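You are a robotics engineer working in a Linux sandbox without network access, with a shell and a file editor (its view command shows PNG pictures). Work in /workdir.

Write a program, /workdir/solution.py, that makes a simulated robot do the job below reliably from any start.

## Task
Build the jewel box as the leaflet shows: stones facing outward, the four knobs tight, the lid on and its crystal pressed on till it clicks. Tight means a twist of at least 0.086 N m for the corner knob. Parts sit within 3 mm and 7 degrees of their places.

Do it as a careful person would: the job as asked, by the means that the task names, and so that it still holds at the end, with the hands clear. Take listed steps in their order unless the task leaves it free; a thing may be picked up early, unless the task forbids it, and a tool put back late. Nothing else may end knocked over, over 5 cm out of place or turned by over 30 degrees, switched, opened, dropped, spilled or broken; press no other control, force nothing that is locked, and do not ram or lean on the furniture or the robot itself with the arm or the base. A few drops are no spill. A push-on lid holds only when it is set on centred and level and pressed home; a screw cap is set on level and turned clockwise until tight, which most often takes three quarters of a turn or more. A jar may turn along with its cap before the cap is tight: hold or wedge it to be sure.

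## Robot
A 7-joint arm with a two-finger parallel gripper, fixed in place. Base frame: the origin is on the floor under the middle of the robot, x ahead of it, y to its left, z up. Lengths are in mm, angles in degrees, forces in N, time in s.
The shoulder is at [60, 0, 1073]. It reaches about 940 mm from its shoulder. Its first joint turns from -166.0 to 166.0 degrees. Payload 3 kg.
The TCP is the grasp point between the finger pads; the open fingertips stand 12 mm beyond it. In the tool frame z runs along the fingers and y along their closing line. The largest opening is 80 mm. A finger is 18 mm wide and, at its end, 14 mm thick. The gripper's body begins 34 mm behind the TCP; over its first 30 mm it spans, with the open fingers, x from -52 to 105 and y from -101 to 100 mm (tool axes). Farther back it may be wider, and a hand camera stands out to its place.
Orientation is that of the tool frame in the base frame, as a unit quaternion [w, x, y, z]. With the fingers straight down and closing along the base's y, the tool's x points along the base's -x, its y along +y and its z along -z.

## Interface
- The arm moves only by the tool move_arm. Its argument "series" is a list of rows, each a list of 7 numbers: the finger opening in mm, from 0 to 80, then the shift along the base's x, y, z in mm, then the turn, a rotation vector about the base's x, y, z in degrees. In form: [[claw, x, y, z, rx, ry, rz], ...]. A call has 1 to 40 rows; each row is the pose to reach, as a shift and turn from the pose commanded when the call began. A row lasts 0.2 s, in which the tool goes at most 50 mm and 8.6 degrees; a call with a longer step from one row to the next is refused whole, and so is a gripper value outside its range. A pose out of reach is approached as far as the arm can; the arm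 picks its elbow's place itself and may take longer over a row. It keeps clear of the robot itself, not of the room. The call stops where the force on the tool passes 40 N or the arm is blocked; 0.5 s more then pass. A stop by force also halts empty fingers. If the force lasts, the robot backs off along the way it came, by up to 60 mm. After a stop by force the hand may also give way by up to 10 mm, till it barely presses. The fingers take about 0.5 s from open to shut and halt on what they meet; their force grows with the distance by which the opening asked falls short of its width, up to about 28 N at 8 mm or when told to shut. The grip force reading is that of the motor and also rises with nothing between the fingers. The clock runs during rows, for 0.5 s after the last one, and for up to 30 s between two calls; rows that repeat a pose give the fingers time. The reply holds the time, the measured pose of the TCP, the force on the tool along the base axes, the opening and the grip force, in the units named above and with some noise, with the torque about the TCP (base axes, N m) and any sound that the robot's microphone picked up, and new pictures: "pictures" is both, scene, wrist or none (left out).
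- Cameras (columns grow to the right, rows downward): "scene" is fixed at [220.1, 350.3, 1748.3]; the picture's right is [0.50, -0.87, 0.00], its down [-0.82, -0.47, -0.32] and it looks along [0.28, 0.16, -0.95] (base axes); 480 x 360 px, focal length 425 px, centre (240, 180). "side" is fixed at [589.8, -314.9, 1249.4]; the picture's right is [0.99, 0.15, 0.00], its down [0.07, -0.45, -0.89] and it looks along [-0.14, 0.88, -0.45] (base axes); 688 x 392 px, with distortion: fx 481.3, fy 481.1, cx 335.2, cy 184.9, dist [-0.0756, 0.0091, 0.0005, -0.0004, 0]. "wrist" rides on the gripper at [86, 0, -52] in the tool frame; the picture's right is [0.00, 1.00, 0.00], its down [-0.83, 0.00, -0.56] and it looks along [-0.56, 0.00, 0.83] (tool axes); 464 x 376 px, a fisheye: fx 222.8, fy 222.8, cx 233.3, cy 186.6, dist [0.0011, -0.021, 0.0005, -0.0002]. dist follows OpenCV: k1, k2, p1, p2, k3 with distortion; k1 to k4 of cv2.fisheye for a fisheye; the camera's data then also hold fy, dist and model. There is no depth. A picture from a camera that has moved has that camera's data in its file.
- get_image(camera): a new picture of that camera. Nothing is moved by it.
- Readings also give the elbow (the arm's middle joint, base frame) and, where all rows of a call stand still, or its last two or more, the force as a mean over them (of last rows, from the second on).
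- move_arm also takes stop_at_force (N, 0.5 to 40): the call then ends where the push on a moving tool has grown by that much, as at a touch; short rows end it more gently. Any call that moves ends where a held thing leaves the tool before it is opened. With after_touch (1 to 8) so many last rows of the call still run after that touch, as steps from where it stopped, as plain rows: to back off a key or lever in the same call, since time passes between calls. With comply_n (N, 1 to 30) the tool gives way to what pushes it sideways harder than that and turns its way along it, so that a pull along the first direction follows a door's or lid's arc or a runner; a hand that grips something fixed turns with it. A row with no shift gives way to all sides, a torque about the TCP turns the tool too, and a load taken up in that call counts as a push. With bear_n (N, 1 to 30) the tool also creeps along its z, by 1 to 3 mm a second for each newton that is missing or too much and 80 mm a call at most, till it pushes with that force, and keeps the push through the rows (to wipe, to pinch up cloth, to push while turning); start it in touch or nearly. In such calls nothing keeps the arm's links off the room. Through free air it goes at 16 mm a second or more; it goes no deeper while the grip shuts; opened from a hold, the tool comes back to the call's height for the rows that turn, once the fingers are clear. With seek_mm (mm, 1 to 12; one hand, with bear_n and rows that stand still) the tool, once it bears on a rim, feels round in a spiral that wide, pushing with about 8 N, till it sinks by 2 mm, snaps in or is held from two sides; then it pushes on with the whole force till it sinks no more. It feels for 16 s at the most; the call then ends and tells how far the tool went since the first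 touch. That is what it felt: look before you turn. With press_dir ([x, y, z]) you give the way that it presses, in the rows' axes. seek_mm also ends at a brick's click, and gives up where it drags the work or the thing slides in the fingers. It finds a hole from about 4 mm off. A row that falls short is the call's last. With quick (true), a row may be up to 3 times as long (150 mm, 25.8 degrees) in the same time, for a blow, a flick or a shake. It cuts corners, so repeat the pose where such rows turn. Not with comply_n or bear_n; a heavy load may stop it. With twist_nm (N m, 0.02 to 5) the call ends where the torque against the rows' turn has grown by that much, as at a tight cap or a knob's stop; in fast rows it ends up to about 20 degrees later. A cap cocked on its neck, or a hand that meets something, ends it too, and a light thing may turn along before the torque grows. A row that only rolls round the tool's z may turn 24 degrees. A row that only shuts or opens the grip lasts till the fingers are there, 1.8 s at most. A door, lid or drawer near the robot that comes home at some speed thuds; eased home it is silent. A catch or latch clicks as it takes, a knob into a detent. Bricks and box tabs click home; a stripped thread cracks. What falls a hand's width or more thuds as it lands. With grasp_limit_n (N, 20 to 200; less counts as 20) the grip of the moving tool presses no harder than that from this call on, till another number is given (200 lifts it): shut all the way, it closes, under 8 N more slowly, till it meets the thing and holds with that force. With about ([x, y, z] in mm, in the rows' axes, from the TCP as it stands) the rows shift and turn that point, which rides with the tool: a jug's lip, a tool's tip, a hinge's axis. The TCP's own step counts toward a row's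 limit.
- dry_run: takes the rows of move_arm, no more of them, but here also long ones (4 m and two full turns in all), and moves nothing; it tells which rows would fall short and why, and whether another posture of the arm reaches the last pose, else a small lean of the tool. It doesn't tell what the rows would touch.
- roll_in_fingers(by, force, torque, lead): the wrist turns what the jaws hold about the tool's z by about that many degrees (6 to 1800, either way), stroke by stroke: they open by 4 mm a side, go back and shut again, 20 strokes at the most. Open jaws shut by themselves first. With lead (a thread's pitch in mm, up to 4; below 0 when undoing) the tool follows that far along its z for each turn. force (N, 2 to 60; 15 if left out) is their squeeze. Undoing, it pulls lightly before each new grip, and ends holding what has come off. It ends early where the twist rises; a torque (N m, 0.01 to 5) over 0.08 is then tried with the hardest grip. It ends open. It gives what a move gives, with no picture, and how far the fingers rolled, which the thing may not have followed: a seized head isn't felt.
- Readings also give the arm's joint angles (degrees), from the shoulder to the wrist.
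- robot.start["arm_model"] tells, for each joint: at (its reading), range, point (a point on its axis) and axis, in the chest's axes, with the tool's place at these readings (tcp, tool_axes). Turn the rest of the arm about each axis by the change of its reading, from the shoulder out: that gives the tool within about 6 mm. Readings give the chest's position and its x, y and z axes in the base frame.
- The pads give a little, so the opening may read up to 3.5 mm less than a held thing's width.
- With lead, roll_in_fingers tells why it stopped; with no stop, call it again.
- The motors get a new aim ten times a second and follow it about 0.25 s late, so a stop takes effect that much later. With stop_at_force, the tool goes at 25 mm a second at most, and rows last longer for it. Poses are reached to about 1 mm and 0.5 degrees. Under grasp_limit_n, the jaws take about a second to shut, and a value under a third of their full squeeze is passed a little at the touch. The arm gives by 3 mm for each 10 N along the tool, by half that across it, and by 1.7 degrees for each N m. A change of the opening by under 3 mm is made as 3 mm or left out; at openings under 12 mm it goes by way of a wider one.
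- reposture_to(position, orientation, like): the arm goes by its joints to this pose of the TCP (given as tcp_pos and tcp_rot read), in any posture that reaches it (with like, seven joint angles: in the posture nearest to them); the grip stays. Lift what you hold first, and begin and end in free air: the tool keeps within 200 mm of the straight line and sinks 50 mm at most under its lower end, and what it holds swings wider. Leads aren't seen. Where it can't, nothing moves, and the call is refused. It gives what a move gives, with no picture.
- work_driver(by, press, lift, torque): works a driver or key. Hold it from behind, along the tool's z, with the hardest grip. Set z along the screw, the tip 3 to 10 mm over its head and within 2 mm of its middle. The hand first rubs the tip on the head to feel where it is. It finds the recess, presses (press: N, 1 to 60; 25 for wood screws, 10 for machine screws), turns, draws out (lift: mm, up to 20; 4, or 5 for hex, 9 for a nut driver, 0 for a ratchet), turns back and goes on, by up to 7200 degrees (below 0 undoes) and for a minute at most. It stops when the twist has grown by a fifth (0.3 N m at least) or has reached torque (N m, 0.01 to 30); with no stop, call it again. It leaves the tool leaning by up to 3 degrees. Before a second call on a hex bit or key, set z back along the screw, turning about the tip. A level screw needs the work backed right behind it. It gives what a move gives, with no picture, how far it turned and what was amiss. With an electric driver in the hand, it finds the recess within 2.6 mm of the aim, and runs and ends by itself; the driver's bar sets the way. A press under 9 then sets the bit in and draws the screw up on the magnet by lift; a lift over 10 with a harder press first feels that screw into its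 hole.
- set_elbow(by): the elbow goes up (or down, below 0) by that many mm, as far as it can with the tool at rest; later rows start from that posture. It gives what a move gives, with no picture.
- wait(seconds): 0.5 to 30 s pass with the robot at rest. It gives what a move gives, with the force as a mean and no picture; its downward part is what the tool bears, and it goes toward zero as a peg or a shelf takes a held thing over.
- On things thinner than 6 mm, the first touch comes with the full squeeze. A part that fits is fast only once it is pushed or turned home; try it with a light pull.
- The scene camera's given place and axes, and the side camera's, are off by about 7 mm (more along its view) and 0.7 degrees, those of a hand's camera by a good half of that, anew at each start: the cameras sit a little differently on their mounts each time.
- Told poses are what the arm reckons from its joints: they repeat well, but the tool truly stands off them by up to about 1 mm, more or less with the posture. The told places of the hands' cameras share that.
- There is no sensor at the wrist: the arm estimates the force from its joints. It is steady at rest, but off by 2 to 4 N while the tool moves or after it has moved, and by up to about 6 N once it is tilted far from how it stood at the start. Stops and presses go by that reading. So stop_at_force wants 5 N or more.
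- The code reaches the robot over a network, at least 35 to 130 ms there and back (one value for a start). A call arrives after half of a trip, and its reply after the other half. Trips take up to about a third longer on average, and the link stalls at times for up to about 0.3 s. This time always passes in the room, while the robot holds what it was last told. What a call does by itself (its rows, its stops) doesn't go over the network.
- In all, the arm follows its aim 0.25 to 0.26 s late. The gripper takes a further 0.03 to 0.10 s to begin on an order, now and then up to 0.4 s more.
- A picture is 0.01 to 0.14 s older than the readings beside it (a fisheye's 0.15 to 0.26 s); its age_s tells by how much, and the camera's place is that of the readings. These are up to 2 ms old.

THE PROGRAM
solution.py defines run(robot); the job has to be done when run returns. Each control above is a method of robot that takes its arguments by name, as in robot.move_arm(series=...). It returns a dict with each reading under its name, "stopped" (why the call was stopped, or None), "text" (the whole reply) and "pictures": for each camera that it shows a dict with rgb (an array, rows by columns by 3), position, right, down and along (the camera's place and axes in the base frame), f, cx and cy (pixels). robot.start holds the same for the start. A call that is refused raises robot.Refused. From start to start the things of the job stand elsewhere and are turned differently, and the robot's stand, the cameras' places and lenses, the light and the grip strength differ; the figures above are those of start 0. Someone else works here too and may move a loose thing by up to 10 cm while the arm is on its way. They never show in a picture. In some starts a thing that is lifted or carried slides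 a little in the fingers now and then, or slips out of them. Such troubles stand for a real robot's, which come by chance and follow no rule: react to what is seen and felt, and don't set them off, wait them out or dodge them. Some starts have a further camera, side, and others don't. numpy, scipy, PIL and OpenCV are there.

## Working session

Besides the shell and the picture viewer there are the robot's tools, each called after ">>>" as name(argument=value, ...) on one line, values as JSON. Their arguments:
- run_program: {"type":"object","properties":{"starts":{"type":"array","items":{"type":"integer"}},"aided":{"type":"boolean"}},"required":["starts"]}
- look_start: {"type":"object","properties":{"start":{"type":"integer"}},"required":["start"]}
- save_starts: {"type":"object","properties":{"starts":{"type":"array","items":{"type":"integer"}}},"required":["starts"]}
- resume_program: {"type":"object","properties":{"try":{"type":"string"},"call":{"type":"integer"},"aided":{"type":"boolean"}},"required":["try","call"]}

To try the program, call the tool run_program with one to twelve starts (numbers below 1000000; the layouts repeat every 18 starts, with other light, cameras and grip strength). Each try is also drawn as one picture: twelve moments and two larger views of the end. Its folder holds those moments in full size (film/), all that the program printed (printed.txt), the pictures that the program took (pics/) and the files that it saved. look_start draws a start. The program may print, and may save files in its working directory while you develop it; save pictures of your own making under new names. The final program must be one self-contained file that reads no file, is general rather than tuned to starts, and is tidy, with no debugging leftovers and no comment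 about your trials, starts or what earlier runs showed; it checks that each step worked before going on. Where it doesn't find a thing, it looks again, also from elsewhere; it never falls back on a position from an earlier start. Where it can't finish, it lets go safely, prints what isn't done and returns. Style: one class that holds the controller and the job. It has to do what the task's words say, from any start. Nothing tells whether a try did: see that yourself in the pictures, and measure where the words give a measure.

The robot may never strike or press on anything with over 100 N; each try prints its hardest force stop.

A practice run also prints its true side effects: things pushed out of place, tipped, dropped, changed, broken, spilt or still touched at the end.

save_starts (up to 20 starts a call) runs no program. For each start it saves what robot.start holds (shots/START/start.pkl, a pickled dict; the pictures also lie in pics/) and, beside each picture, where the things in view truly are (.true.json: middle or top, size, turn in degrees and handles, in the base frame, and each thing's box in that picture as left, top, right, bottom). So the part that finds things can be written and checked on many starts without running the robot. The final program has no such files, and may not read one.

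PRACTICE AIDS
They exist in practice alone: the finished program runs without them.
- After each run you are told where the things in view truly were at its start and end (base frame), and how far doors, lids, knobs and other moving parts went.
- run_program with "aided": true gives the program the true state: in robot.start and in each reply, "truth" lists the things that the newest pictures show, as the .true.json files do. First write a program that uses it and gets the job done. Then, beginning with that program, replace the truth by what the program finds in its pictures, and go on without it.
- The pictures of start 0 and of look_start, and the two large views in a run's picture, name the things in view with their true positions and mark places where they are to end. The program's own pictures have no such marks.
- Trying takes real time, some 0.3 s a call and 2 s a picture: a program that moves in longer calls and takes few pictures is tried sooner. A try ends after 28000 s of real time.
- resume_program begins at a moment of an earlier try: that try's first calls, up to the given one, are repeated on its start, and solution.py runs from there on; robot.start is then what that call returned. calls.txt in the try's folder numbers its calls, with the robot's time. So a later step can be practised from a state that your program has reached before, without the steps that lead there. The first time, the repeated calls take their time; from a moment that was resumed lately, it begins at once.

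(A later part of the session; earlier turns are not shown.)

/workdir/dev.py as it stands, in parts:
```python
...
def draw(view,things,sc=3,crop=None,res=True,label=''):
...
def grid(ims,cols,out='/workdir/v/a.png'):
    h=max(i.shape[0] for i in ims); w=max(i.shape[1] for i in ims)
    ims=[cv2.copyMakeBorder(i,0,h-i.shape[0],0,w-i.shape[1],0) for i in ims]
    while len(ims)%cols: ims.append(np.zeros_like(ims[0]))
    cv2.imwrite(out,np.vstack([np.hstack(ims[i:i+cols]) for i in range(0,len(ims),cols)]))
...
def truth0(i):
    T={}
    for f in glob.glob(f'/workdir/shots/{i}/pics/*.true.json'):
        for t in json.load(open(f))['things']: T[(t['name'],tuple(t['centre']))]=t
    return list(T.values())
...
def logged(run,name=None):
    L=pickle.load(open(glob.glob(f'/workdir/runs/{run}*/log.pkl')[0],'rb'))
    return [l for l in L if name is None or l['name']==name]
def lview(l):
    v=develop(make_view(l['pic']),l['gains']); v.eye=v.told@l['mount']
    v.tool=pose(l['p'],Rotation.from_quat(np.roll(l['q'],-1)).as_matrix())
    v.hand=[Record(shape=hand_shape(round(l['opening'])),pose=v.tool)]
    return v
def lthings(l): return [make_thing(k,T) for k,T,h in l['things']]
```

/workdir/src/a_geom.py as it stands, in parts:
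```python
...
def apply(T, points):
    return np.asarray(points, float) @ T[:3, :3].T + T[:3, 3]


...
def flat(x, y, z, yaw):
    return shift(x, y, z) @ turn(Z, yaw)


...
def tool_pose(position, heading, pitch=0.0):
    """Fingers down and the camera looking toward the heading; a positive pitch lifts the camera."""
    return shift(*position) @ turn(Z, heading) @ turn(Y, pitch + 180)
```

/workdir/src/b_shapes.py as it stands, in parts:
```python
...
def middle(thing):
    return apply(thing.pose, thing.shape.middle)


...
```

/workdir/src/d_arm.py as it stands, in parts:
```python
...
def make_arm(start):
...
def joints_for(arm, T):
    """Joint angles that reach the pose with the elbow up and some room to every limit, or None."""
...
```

>>> resume_program(try="012_start0", call=290, aided=true)

```text
start 0: the program ran to its end; ended at 989 s after 23 calls; force stops 0; side effects: none; picture: runs/014_start0/film.png
truly, at the start (base frame, mm): marble base middle [531.0, 544.0, 791.0], turned -145.0 degrees; corner post middle [613.0, 471.0, 776.0], turned 47.0 degrees; corner post middle [562.0, 353.0, 776.0], turned 106.0 degrees; corner post middle [476.0, 423.0, 776.0], turned -133.0 degrees; corner post middle [742.0, 240.0, 750.0], turned 171.0 degrees; long panel middle [282.0, 572.0, 776.0], turned -44.0 degrees; short panel middle [248.0, 731.0, 776.0], turned -44.0 degrees; long panel middle [345.0, 637.0, 776.0], turned -44.0 degrees; short panel middle [311.0, 796.0, 776.0], turned -44.0 degrees; long divider middle [408.0, 701.0, 770.0], turned -44.0 degrees; short divider middle [186.0, 667.0, 770.0], turned -44.0 degrees; jewel box lid middle [373.0, 446.0, 762.0], turned -64.0 degrees; top frame middle [726.0, 378.0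, 763.0], turned -44.0 degrees; corner knob middle [634.0, 318.0, 758.0], turned 12.0 degrees; corner knob middle [677.0, 291.0, 758.0], turned -36.0 degrees; corner knob middle [462.0, 290.0, 750.0], turned 106.0 degrees
truly, at the end (base frame, mm): marble base middle [531.0, 545.0, 791.0], turned -144.0 degrees; corner post middle [552.0, 611.0, 793.0], turned -145.0 degrees; corner post middle [509.0, 479.0, 793.0], turned 35.0 degrees; corner post middle [461.0, 545.0, 793.0], turned -52.0 degrees; corner post middle [600.0, 543.0, 793.0], turned 125.0 degrees; long panel middle [506.0, 578.0, 793.0], turned -144.0 degrees; short panel middle [485.0, 512.0, 793.0], turned -55.0 degrees; long panel middle [555.0, 511.0, 793.0], turned 35.0 degrees; short panel middle [576.0, 578.0, 793.0], turned 125.0 degrees; long divider middle [530.0, 544.0, 787.0], turned -145.0 degrees; short divider middle [530.0, 545.0, 787.0], turned -55.0 degrees; jewel box lid middle [373.0, 446.0, 762.0], turned -64.0 degrees; top frame middle [531.0, 545.0, 824.0], turned -144.0 degrees; corner knob middle [461.0, 545.0, 837.0], turned 81.0 degrees; corner knob middle [677.0, 291.0, 758.0], turned -36.0 degrees; corner knob middle [462.0, 290.0, 750.0], turned 106.0 degrees
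, 545.0, 842.0], 93.0, 0)] [([531.0, 544.0, 791.0], -145.0)]
   TEXT ["stopped in row 11: the force on the tool changed by as much as was asked; the commanded pose now lies on the row's line, as far along as the tool got"]
r0 875.0 [462.2, 545.8, 841.5] -0.3 29.0 None [([462.0, 545.0, 839.0], -55.0, 0)] [([531.0, 544.0, 791.0], -145.0)]
   TEXT ['fingers rolled: 1230.0', 'strokes: 8']
r1 955.1 [462.1, 545.7, 840.4] -0.19 29.2 the twist at the wrist rose to the torque asked for [([461.0, 545.0, 837.0], 86.0, 0)] [([531.0, 545.0, 791.0], -144.0)]
   TEXT ['fingers rolled: 930.0', 'strokes: 9', 'stopped: the twist at the wrist rose to the torque asked for']
r2 967.0 [461.9, 545.7, 840.3] -0.19 30.0 the twist at the wrist rose to the torque asked for [([461.0, 545.0, 837.0], 85.0, 0)] [([531.0, 545.0, 791.0], -144.0)]
   TEXT ['fingers rolled: 22.0', 'strokes: 2', 'stopped: the twist at the wrist rose to the torque asked for']
r3 977.7 [461.8, 545.5, 840.4] -0.13 29.0 the twist at the wrist rose to the torque asked for [([461.0, 545.0, 837.0], 82.0, 0)] [([531.0, 545.0, 791.0], -144.0)]
   TEXT ['fingers rolled: 2.0', 'strokes: 2', 'stopped: the twist at the wrist rose to the torque asked for']
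back 980.5 [462.0, 545.9, 840.5] -0.24 29.0 None [([461.0, 545.0, 837.0], 82.0, 0)] [([531.0, 545.0, 791.0], -144.0)]
   TEXT []
grip 982.1 [461.8, 546.0, 840.4] -0.27 17.8 None [([461.0, 545.0, 837.0], 82.0, 0)] [([531.0, 545.0, 791.0], -144.0)]
   TEXT []
tw 983.0 [461.9, 546.0, 840.4] -0.4 17.8 stopped in row 2: the torque grew by the amount asked; the commanded pose is now the measured one [([461.0, 545.0, 837.0], 81.0, 0)] [([531.0, 545.0, 791.0], -144.0)]
   TEXT ['stopped in row 2: the torque grew by the amount asked; the commanded pose is now the measured one']
open 984.4 [461.8, 546.0, 840.3] -0.31 29.8 None [([461.0, 545.0, 837.0], 81.0, 0)] [([531.0, 545.0, 791.0], -144.0)]
   TEXT []
up 986.0 [461.9, 546.1, 890.9] -0.33 29.8 None [([461.0, 545.0, 837.0], 81.0, 0)] [([531.0, 545.0, 791.0], -144.0)]
   TEXT []
free back 987.6 [462.2, 545.3, 890.7] -0.38 29.8 None [([461.0, 545.0, 837.0], 81.0, 0)] [([531.0, 545.0, 791.0], -144.0)]
   TEXT []
free tw 988.9 [461.8, 545.6, 890.6] -0.23 29.8 stopped in row 4: the torque grew by the amount asked; the commanded pose is now the measured one [([461.0, 545.0, 837.0], 81.0, 0)] [([531.0, 545.0, 791.0], -144.0)]
   TEXT ['stopped in row 4: the torque grew by the amount asked; the commanded pose is now the measured one']
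```

```bash
cd /workdir && cat > solution.py <<'EOF'
def run(robot):
    def show(tag, r, full=False):
        t=robot.get_image(camera='wrist').get('truth') or []
        ks=[u for u in t if u['name']=='corner knob' and u['centre'][2]>800]
        b=[u['yaw'] for u in t if u['name']=='marble base']
        print(tag, r['tcp_pos'][2], r.get('fingers rolled'), r.get('strokes'), r['stopped'], r.get('heard'), ks if full else [(u['centre'][2],u['yaw']) for u in ks], b)
    for i in range(3):
        r = robot.roll_in_fingers(by=1800, torque=0.03, lead=1.0); show('0.03', r, i==0)
        if r['stopped']: break
    for tq in (0.03,0.05,0.07,0.09,0.12,0.12,0.15,0.15,0.2,0.25,0.3,0.4,0.6):
        r = robot.roll_in_fingers(by=120, torque=tq, lead=1.0); show(str(tq), r)
    r = robot.move_arm(series=[[30,0,0,10*k,0,0,0] for k in range(1,6)])
EOF
```

```text
(no output)
```

>>> resume_program(try="012_start0", call=290, aided=true)

```text
start 0: the program ran to its end; ended at 1018 s after 29 calls; force stops 0; side effects: none; picture: runs/015_start0/film.png
truly, at the start (base frame, mm): marble base middle [531.0, 544.0, 791.0], turned -145.0 degrees; corner post middle [613.0, 471.0, 776.0], turned 47.0 degrees; corner post middle [562.0, 353.0, 776.0], turned 106.0 degrees; corner post middle [476.0, 423.0, 776.0], turned -133.0 degrees; corner post middle [742.0, 240.0, 750.0], turned 171.0 degrees; long panel middle [282.0, 572.0, 776.0], turned -44.0 degrees; short panel middle [248.0, 731.0, 776.0], turned -44.0 degrees; long panel middle [345.0, 637.0, 776.0], turned -44.0 degrees; short panel middle [311.0, 796.0, 776.0], turned -44.0 degrees; long divider middle [408.0, 701.0, 770.0], turned -44.0 degrees; short divider middle [186.0, 667.0, 770.0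], turned -44.0 degrees; jewel box lid middle [373.0, 446.0, 762.0], turned -64.0 degrees; top frame middle [726.0, 378.0, 763.0], turned -44.0 degrees; corner knob middle [634.0, 318.0, 758.0], turned 12.0 degrees; corner knob middle [677.0, 291.0, 758.0], turned -36.0 degrees; corner knob middle [462.0, 290.0, 750.0], turned 106.0 degrees
truly, at the end (base frame, mm): marble base middle [531.0, 544.0, 791.0], turned -145.0 degrees; corner post middle [553.0, 610.0, 793.0], turned -145.0 degrees; corner post middle [508.0, 478.0, 793.0], turned 35.0 degrees; corner post middle [461.0, 546.0, 793.0], turned -53.0 degrees; corner post middle [600.0, 543.0, 793.0], turned 125.0 degrees; long panel middle [506.0, 578.0, 793.0], turned -145.0 degrees; short panel middle [485.0, 512.0, 793.0], turned -55.0 degrees; long panel middle [554.0, 510.0, 793.0], turned 35.0 degrees; short panel middle [576.0, 577.0, 793.0], turned 125.0 degrees; long divider middle [531.0, 544.0, 787.0], turned -145.0 degrees; short divider middle [530.0, 545.0, 787.0], turned -55.0 degrees; jewel box lid middle [373.0, 446.0, 762.0], turned -64.0 degrees; top frame middle [531.0, 544.0, 824.0], turned -145.0 degrees; corner knob middle [461.0, 545.0, 838.0], turned -75.0 degrees; corner knob middle [677.0, 291.0, 758.0], turned -36.0 degrees; corner knob middle [462.0, 290.0, 750.0], turned 106.0 degrees
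0.03 846.3 158.0 5 the twist at the wrist rose to the torque asked for None [{'name': 'corner knob', 'centre': [462.0, 545.0, 841.0], 'size': [19.0, 19.0, 20.0], 'yaw': -63.0, 'tilt': 0, 'foot_top_z': [831.0, 851.0]}] [-145.0]
0.03 846.3 14.0 2 the twist at the wrist rose to the torque asked for None [(841.0, -77.0)] [-145.0]
0.05 845.8 120.0 2 None None [(841.0, 164.0)] [-145.0]
0.07 845.2 120.0 2 None None [(841.0, 43.0)] [-145.0]
0.09 844.6 120.0 2 None None [(841.0, -77.0)] [-145.0]
0.12 843.9 120.0 2 None None [(840.0, 164.0)] [-145.0]
0.12 843.3 120.0 2 None None [(840.0, 43.0)] [-145.0]
0.15 842.7 120.0 2 None None [(840.0, -77.0)] [-145.0]
0.15 842.2 120.0 2 None None [(839.0, 164.0)] [-145.0]
0.2 842.3 120.0 2 None None [(839.0, 44.0)] [-145.0]
0.25 841.4 120.0 2 None None [(839.0, -76.0)] [-145.0]
0.3 841.1 120.0 2 None None [(839.0, 164.0)] [-145.0]
0.4 840.5 120.0 2 None None [(838.0, 44.0)] [-145.0]
0.6 840.3 120.0 2 None None [(838.0, -75.0)] [-145.0]
```

```bash
cd /workdir && cat runs/015_start0/printed.txt | cut -c1-700
```

```text
0.03 846.3 158.0 5 the twist at the wrist rose to the torque asked for None [{'name': 'corner knob', 'centre': [462.0, 545.0, 841.0], 'size': [19.0, 19.0, 20.0], 'yaw': -63.0, 'tilt': 0, 'foot_top_z': [831.0, 851.0]}] [-145.0]
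0.03 846.3 14.0 2 the twist at the wrist rose to the torque asked for None [(841.0, -77.0)] [-145.0]
0.05 845.8 120.0 2 None None [(841.0, 164.0)] [-145.0]
0.07 845.2 120.0 2 None None [(841.0, 43.0)] [-145.0]
0.09 844.6 120.0 2 None None [(841.0, -77.0)] [-145.0]
0.12 843.9 120.0 2 None None [(840.0, 164.0)] [-145.0]
0.12 843.3 120.0 2 None None [(840.0, 43.0)] [-145.0]
0.15 842.7 120.0 2 None None [(840.0, -77.0)] [-145.0]
0.15 842.2 120.0 2 None None [(839.0, 164.0)] [-145.0]
0.2 842.3 120.0 2 None None [(839.0, 44.0)] [-145.0]
0.25 841.4 120.0 2 None None [(839.0, -76.0)] [-145.0]
0.3 841.1 120.0 2 None None [(839.0, 164.0)] [-145.0]
0.4 840.5 120.0 2 None None [(838.0, 44.0)] [-145.0]
0.6 840.3 120.0 2 None None [(838.0, -75.0)] [-145.0]
```

```bash
cd /workdir && cat > t10.py <<'EOF'
from dev import *
L=logged('012_start3','knob:14')
ims=[]
for l in L:
    v=lview(l); th=lthings(l)
    k=[t for t in th if t.kind=='knob']
    ims.append(draw(v,k,sc=1.5,label=str(np.round(l['p']))))
    print([ (np.round(middle(t))) for t in k], [u['centre'] for u in l['truth'] if u['name']=='corner knob'])
grid(ims,2)
EOF
python t10.py
```

```text
[array([428., 469., 836.]), array([486., 528., 836.]), array([566., 449., 836.]), array([566., 511., 750.])] [[565.0, 511.0, 750.0], [428.0, 469.0, 839.0], [565.0, 449.0, 839.0]]
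[array([428., 469., 836.]), array([486., 528., 836.]), array([566., 449., 836.]), array([566., 511., 750.])] [[565.0, 511.0, 750.0], [428.0, 469.0, 839.0], [565.0, 449.0, 839.0]]
[array([428., 469., 836.]), array([486., 528., 836.]), array([566., 449., 836.]), array([566., 511., 750.])] [[565.0, 511.0, 750.0], [428.0, 469.0, 839.0], [565.0, 449.0, 839.0]]
[array([428., 469., 836.]), array([486., 528., 836.]), array([566., 449., 836.]), array([564., 511., 751.])] [[565.0, 511.0, 750.0], [428.0, 469.0, 839.0], [565.0, 449.0, 839.0]]
```

View /workdir/v/a.png

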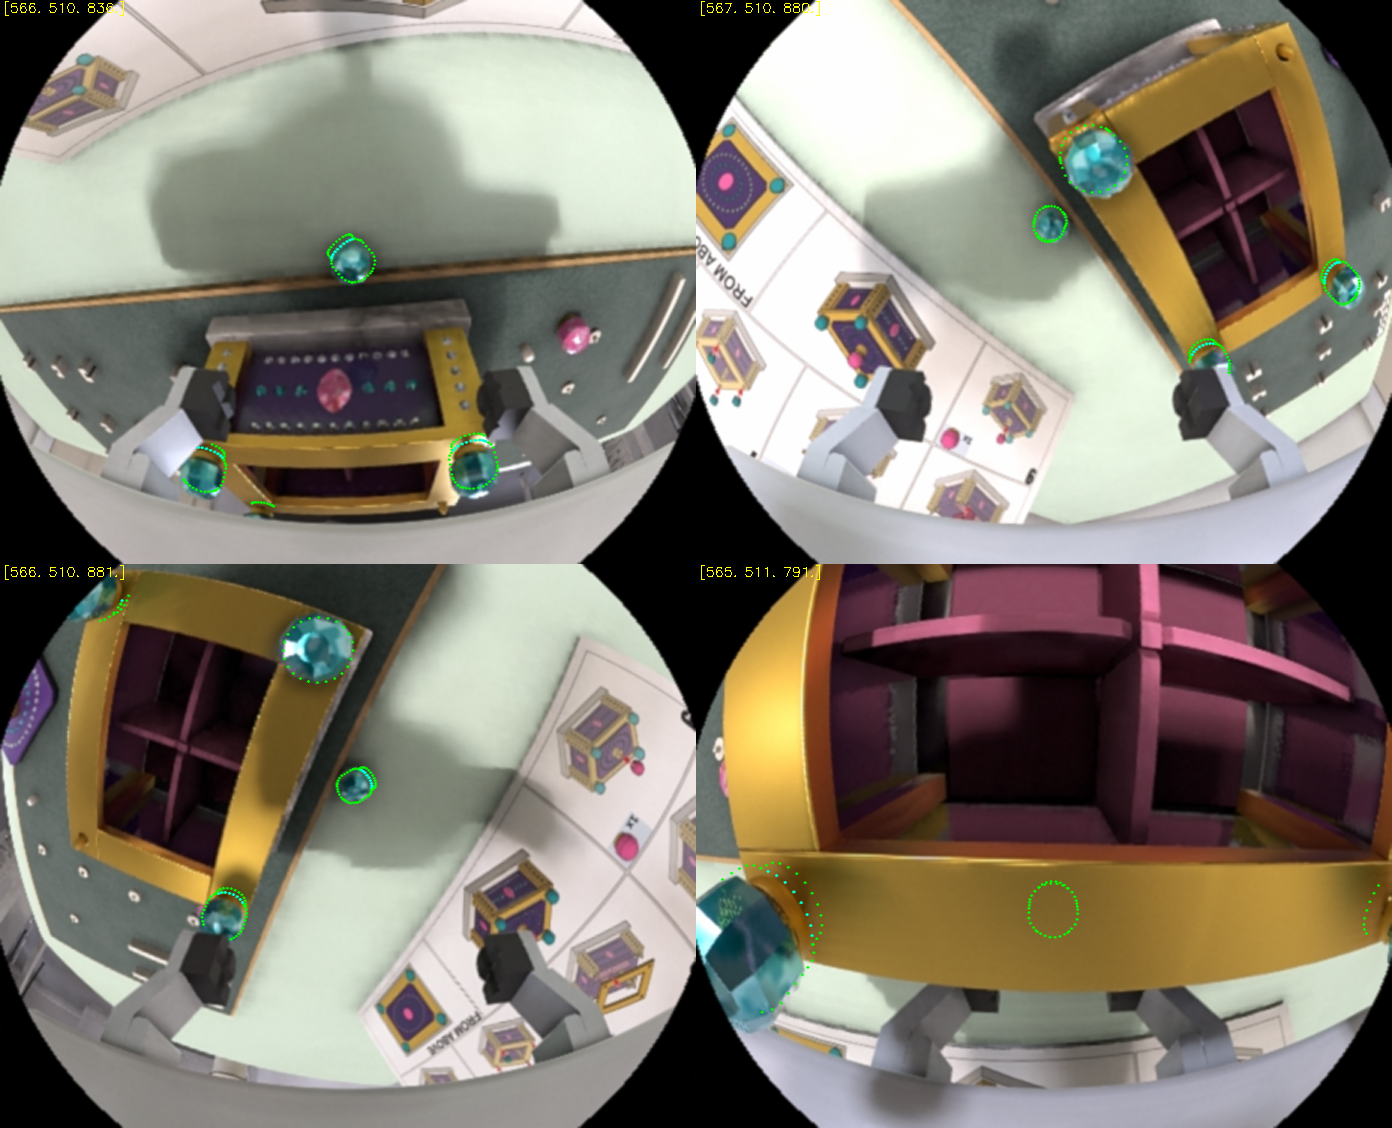

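```bash
cd /workdir && cat > t11.py <<'EOF'
from dev import *
for f in sorted(glob.glob('runs/*/log.pkl')):
    run=f.split('/')[1]; s=int(run.split('start')[1])%18
    try: L=pickle.load(open(f,'rb'))
    except Exception as e: continue
    if not isinstance(L,list): continue
    T0=truth0(s); seen=set()
    for i,l in enumerate(L):
        for u in l.get('truth') or []:
            d=min([np.linalg.norm(np.array(u['centre'])-t['centre']) for t in T0 if t['name']==u['name']] or [999])
            key=(u['name'],tuple(np.round(np.array(u['centre'])/6)))
            if d>3 and u['centre'][2]<780 and key not in seen:
                seen.add(key); print(run,i,l.get('name'),u['name'],u['centre'],round(d))
EOF
python t11.py; cat runs/009_start2/out.txt 2>/dev/null | tail -8 | cut -c1-200; tail -8 runs/010_start2/printed.txt | cut -c1-300
```

```text
012_start0 40 post:3 corner post [638.0, 236.0, 776.0] 107
012_start0 136 knob:14 corner knob [669.0, 243.0, 757.0] 49
post True 0.69 0.81 moved 1 [ 0.5 -0.  -0.4] yaw -0.4 tilt 0/0 loc [356.6 -84.3]
post True 0.75 0.81 moved 1 [ 0.7 -0.2 -0.4] yaw -0.7 tilt 0/0 loc [315.5 -53.3]
{'stopped': None, 'text': 'would fall short: row 26 (row 26: the arm is stretched; short by 35.0 mm and 283.0 degrees; another posture of the arm reaches the last pose)', 'would fall short': 'row 26 (row 26: the arm is stretched; short by 35.0 mm and 283.0 degrees; another posture of the arm reaches
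```

```bash
cd /workdir && cat > t11.py <<'EOF'
from dev import *
for run in ('012_start0','012_start3'):
    print([(l['name'],l['opening']) for l in logged(run) if any(h for _,_,h in l['things'])])
EOF
python t11.py; grep -rh "left the tool" runs/*/printed.txt runs/*/out.txt 2>/dev/null | cut -c1-600 | head -5; grep -rl "left the tool" runs/*/*.txt
```

```text
[('post:0', 20.0), ('post:0', 20.0), ('post:1', 20.0), ('post:1', 20.0), ('post:2', 20.0), ('post:2', 20.0), ('post:3', 20.0), ('post:3', 20.0), ('long panel:4', 4.0), ('long panel:4', 4.0), ('long panel:5', 4.0), ('long panel:5', 4.0), ('short panel:6', 4.0), ('short panel:6', 4.0), ('short panel:7', 4.0), ('short panel:7', 4.0), ('long divider:8', 3.2), ('long divider:8', 3.2), ('short divider:9', 2.5), ('short divider:9', 2.5), ('frame:10', 19.5), ('frame:10', 19.5), ('knob:11', 18.0), ('knob:11', 18.0), ('knob:12', 18.0), ('knob:12', 18.0), ('knob:13', 18.0), ('knob:13', 18.0), ('knob:14', 18.0), ('knob:14', 18.0), ('lid:15', 17.0), ('lid:15', 17.0), ('crystal:16', 21.0), ('crystal:16', 21.0)]
[('post:0', 20.1), ('post:0', 20.1), ('post:1', 20.1), ('post:1', 20.1), ('post:2', 20.1), ('post:2', 20.1), ('post:3', 20.1), ('post:3', 20.1), ('long panel:4', 4.0), ('long panel:4', 4.0), ('long panel:5', 4.0), ('long panel:5', 4.0), ('short panel:6', 4.0), ('short panel:6', 4.0), ('short panel:7', 4.0), ('short panel:7', 4.0), ('long divider:8', 3.3), ('long divider:8', 3.3), ('short divider:9', 2.6), ('short divider:9', 2.6), ('frame:10', 19.5), ('frame:10', 19.5), ('knob:11', 17.5), ('knob:11', 17.5), ('knob:12', 17.8), ('knob:12', 17.8), ('knob:13', 17.5), ('knob:13', 17.5)]
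  ! t 126.8 [372.7, 444.9, 899.7] F [-1.3, 1.0, -1.5] T [-0.17, -0.09, -0.32] op 0.0 21.7 stopped in row 3: the held thing left the tool; the commanded pose is now the measured one ['heard: thud', 'stopped in row 3: the held thing left the tool; the commanded pose is now the measured one']
runs/004_start0/printed.txt
```

```bash
cd /workdir && grep -n -B6 -A2 "left the tool" runs/004_start0/printed.txt | cut -c1-220; grep -n "lid" runs/004_start0/solution.py | head -8
```

```text
28-crystal_e t 100.3 [570.2, -189.5, 1190.3] F [0.2, 2.6, -1.0] T [-0.38, -0.01, -0.28] op 20.8 27.9  
29-crystal_f t 102.3 [569.0, -180.3, 1186.0] F [0.2, 0.3, 1.4] T [-0.22, 0.09, -0.18] op 20.8 28.3  
30-crystal_g t 105.6 [565.9, -163.2, 1176.1] F [-0.1, 0.1, -0.2] T [-0.1, 0.02, -0.32] op 20.8 27.7  
31-grip t 114.6 [574.8, 243.7, 765.9] F [-0.6, 1.6, 0.6] T [-0.11, -0.06, -0.18] op 39.8 0.1  ['mean force: [-0.39, 1.31, 0.61]']
32-grip t 124.3 [372.7, 446.4, 770.2] F [-0.5, 0.4, 6.9] T [-0.08, -0.08, -0.08] op 17.0 28.2  ['mean force: [-0.3, 0.16, 6.87]']
33-lift t 125.5 [373.1, 445.4, 798.3] F [-0.8, 0.9, -2.6] T [0.08, 0.01, -0.17] op 17.0 28.2  
34:  ! t 126.8 [372.7, 444.9, 899.7] F [-1.3, 1.0, -1.5] T [-0.17, -0.09, -0.32] op 0.0 21.7 stopped in row 3: the held thing left the tool; the commanded pose is now the measured one ['heard: thud', 'stopped in row 3: t
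35-lid_a t 132.4 [574.0, -213.5, 1208.1] F [1.3, 1.8, -0.3] T [-0.31, 0.28, -0.34] op 0.0 22.1  
36-lid_b t 135.3 [574.1, -208.8, 1202.6] F [1.0, 2.6, 0.9] T [-0.29, 0.39, -0.62] op 0.0 21.9  
56:    for name,c,psi,z,off,d0 in [('post',[562,353],16,797,20,85),('knob',[634,318],12,762,3,65),('crystal',[575,244],20,765,5,65),('lid',[373,446],26,768,10,110),('lp',[282,572],-44,794,15,110),('sd',[186,667],-44,785,15,100)]:
```

```bash
cd /workdir && cat > t11.py <<'EOF'
from dev import *
for s in range(18):
    T=truth0(s); st=pickle.load(open(f'shots/{s}/start.pkl','rb')); arm=make_arm(st)
    r=lambda u: round(float(np.linalg.norm(np.array(u['centre'][:2])-arm.points[0][:2])))
    b=[u for u in T if u['name']=='marble base'][0]
    B=flat(*b['centre'][:2],748,b['yaw'])
    ok=[sum(joints_for(arm,tool_pose(apply(B,[x,y,93+dz]),h)) is not None for h in range(0,360,30)) for x,y in RODS+[(0,0)] for dz in (0,70)]
    rs=sorted((r(u),u['name']) for u in T)
    print(s,'base r',r(b),ok,'near',rs[:3],'far',rs[-1], 'shoulder',arm.points[0].round())
EOF
python t11.py
```

```text
0 base r 719 [10, 10, 9, 9, 10, 10, 10, 10, 10, 10] near [(496, 'corner knob'), (545, 'jewel box lid'), (593, 'corner post')] far (834, 'short panel') shoulder [  60.    0. 1073.]
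1 base r 509 [10, 10, 10, 10, 10, 10, 10, 10, 10, 10] near [(357, 'corner post'), (361, 'long panel'), (362, 'jewel box lid')] far (603, 'top frame') shoulder [  60.   -0. 1073.]
2 base r 540 [10, 10, 10, 10, 10, 10, 10, 10, 10, 10] near [(285, 'corner knob'), (300, 'corner knob'), (358, 'jewel box lid')] far (690, 'short panel') shoulder [  60.    0. 1073.]
3 base r 632 [10, 10, 10, 10, 10, 10, 10, 10, 10, 10] near [(440, 'jewel box lid'), (480, 'corner post'), (492, 'long panel')] far (750, 'corner post') shoulder [  60.   -0. 1073.]
4 base r 516 [10, 10, 10, 10, 10, 10, 10, 10, 10, 10] near [(312, 'corner knob'), (352, 'corner post'), (363, 'corner post')] far (736, 'short panel') shoulder [  60.    0. 1073.]
5 base r 539 [10, 10, 10, 10, 10, 10, 10, 10, 10, 10] near [(294, 'corner post'), (332, 'corner knob'), (343, 'corner post')] far (698, 'short panel') shoulder [  60.    0. 1073.]
6 base r 663 [10, 10, 10, 10, 10, 10, 10, 10, 10, 10] near [(426, 'jewel box lid'), (438, 'corner post'), (467, 'corner knob')] far (787, 'short panel') shoulder [  60.   -0. 1073.]
7 base r 702 [10, 10, 10, 10, 10, 10, 10, 10, 10, 10] near [(439, 'corner knob'), (527, 'corner knob'), (586, 'jewel box lid')] far (853, 'short panel') shoulder [  60.   -0. 1073.]
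8 base r 531 [10, 10, 10, 10, 10, 10, 10, 10, 10, 10] near [(286, 'corner knob'), (307, 'jewel box lid'), (371, 'corner knob')] far (673, 'short panel') shoulder [  60.    0. 1073.]
9 base r 636 [10, 10, 10, 10, 10, 10, 10, 10, 9, 9] near [(394, 'corner knob'), (452, 'jewel box lid'), (497, 'long panel')] far (718, 'short panel') shoulder [  60.    0. 1073.]
10 base r 632 [9, 9, 10, 10, 10, 10, 10, 10, 10, 10] near [(421, 'corner knob'), (451, 'corner knob'), (478, 'jewel box lid')] far (765, 'short panel') shoulder [  60.   -0. 1073.]
11 base r 533 [10, 10, 10, 10, 10, 10, 10, 10, 10, 10] near [(333, 'jewel box lid'), (335, 'corner knob'), (384, 'corner post')] far (654, 'short panel') shoulder [  60.    0. 1073.]
12 base r 696 [10, 10, 9, 9, 10, 10, 10, 10, 10, 10] near [(442, 'corner post'), (473, 'corner post'), (530, 'long panel')] far (749, 'short panel') shoulder [  60.   -0. 1073.]
13 base r 608 [10, 10, 10, 10, 10, 10, 10, 10, 10, 10] near [(343, 'corner knob'), (381, 'jewel box lid'), (457, 'corner post')] far (775, 'short panel') shoulder [  60.    0. 1073.]
14 base r 637 [10, 10, 10, 10, 10, 10, 10, 10, 10, 10] near [(325, 'corner post'), (434, 'jewel box lid'), (448, 'corner knob')] far (774, 'short panel') shoulder [  60.   -0. 1073.]
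15 base r 697 [10, 10, 10, 10, 10, 10, 10, 10, 10, 10] near [(482, 'corner post'), (485, 'jewel box lid'), (504, 'corner post')] far (805, 'short panel') shoulder [  60.   -0. 1073.]
16 base r 573 [10, 10, 10, 10, 10, 10, 10, 10, 10, 10] near [(447, 'long panel'), (455, 'jewel box lid'), (461, 'corner post')] far (693, 'corner knob') shoulder [  60.   -0. 1073.]
17 base r 592 [10, 10, 10, 10, 10, 10, 10, 10, 10, 10] near [(388, 'jewel box lid'), (467, 'corner knob'), (492, 'corner post')] far (743, 'short panel') shoulder [  60.    0. 1073.]
```

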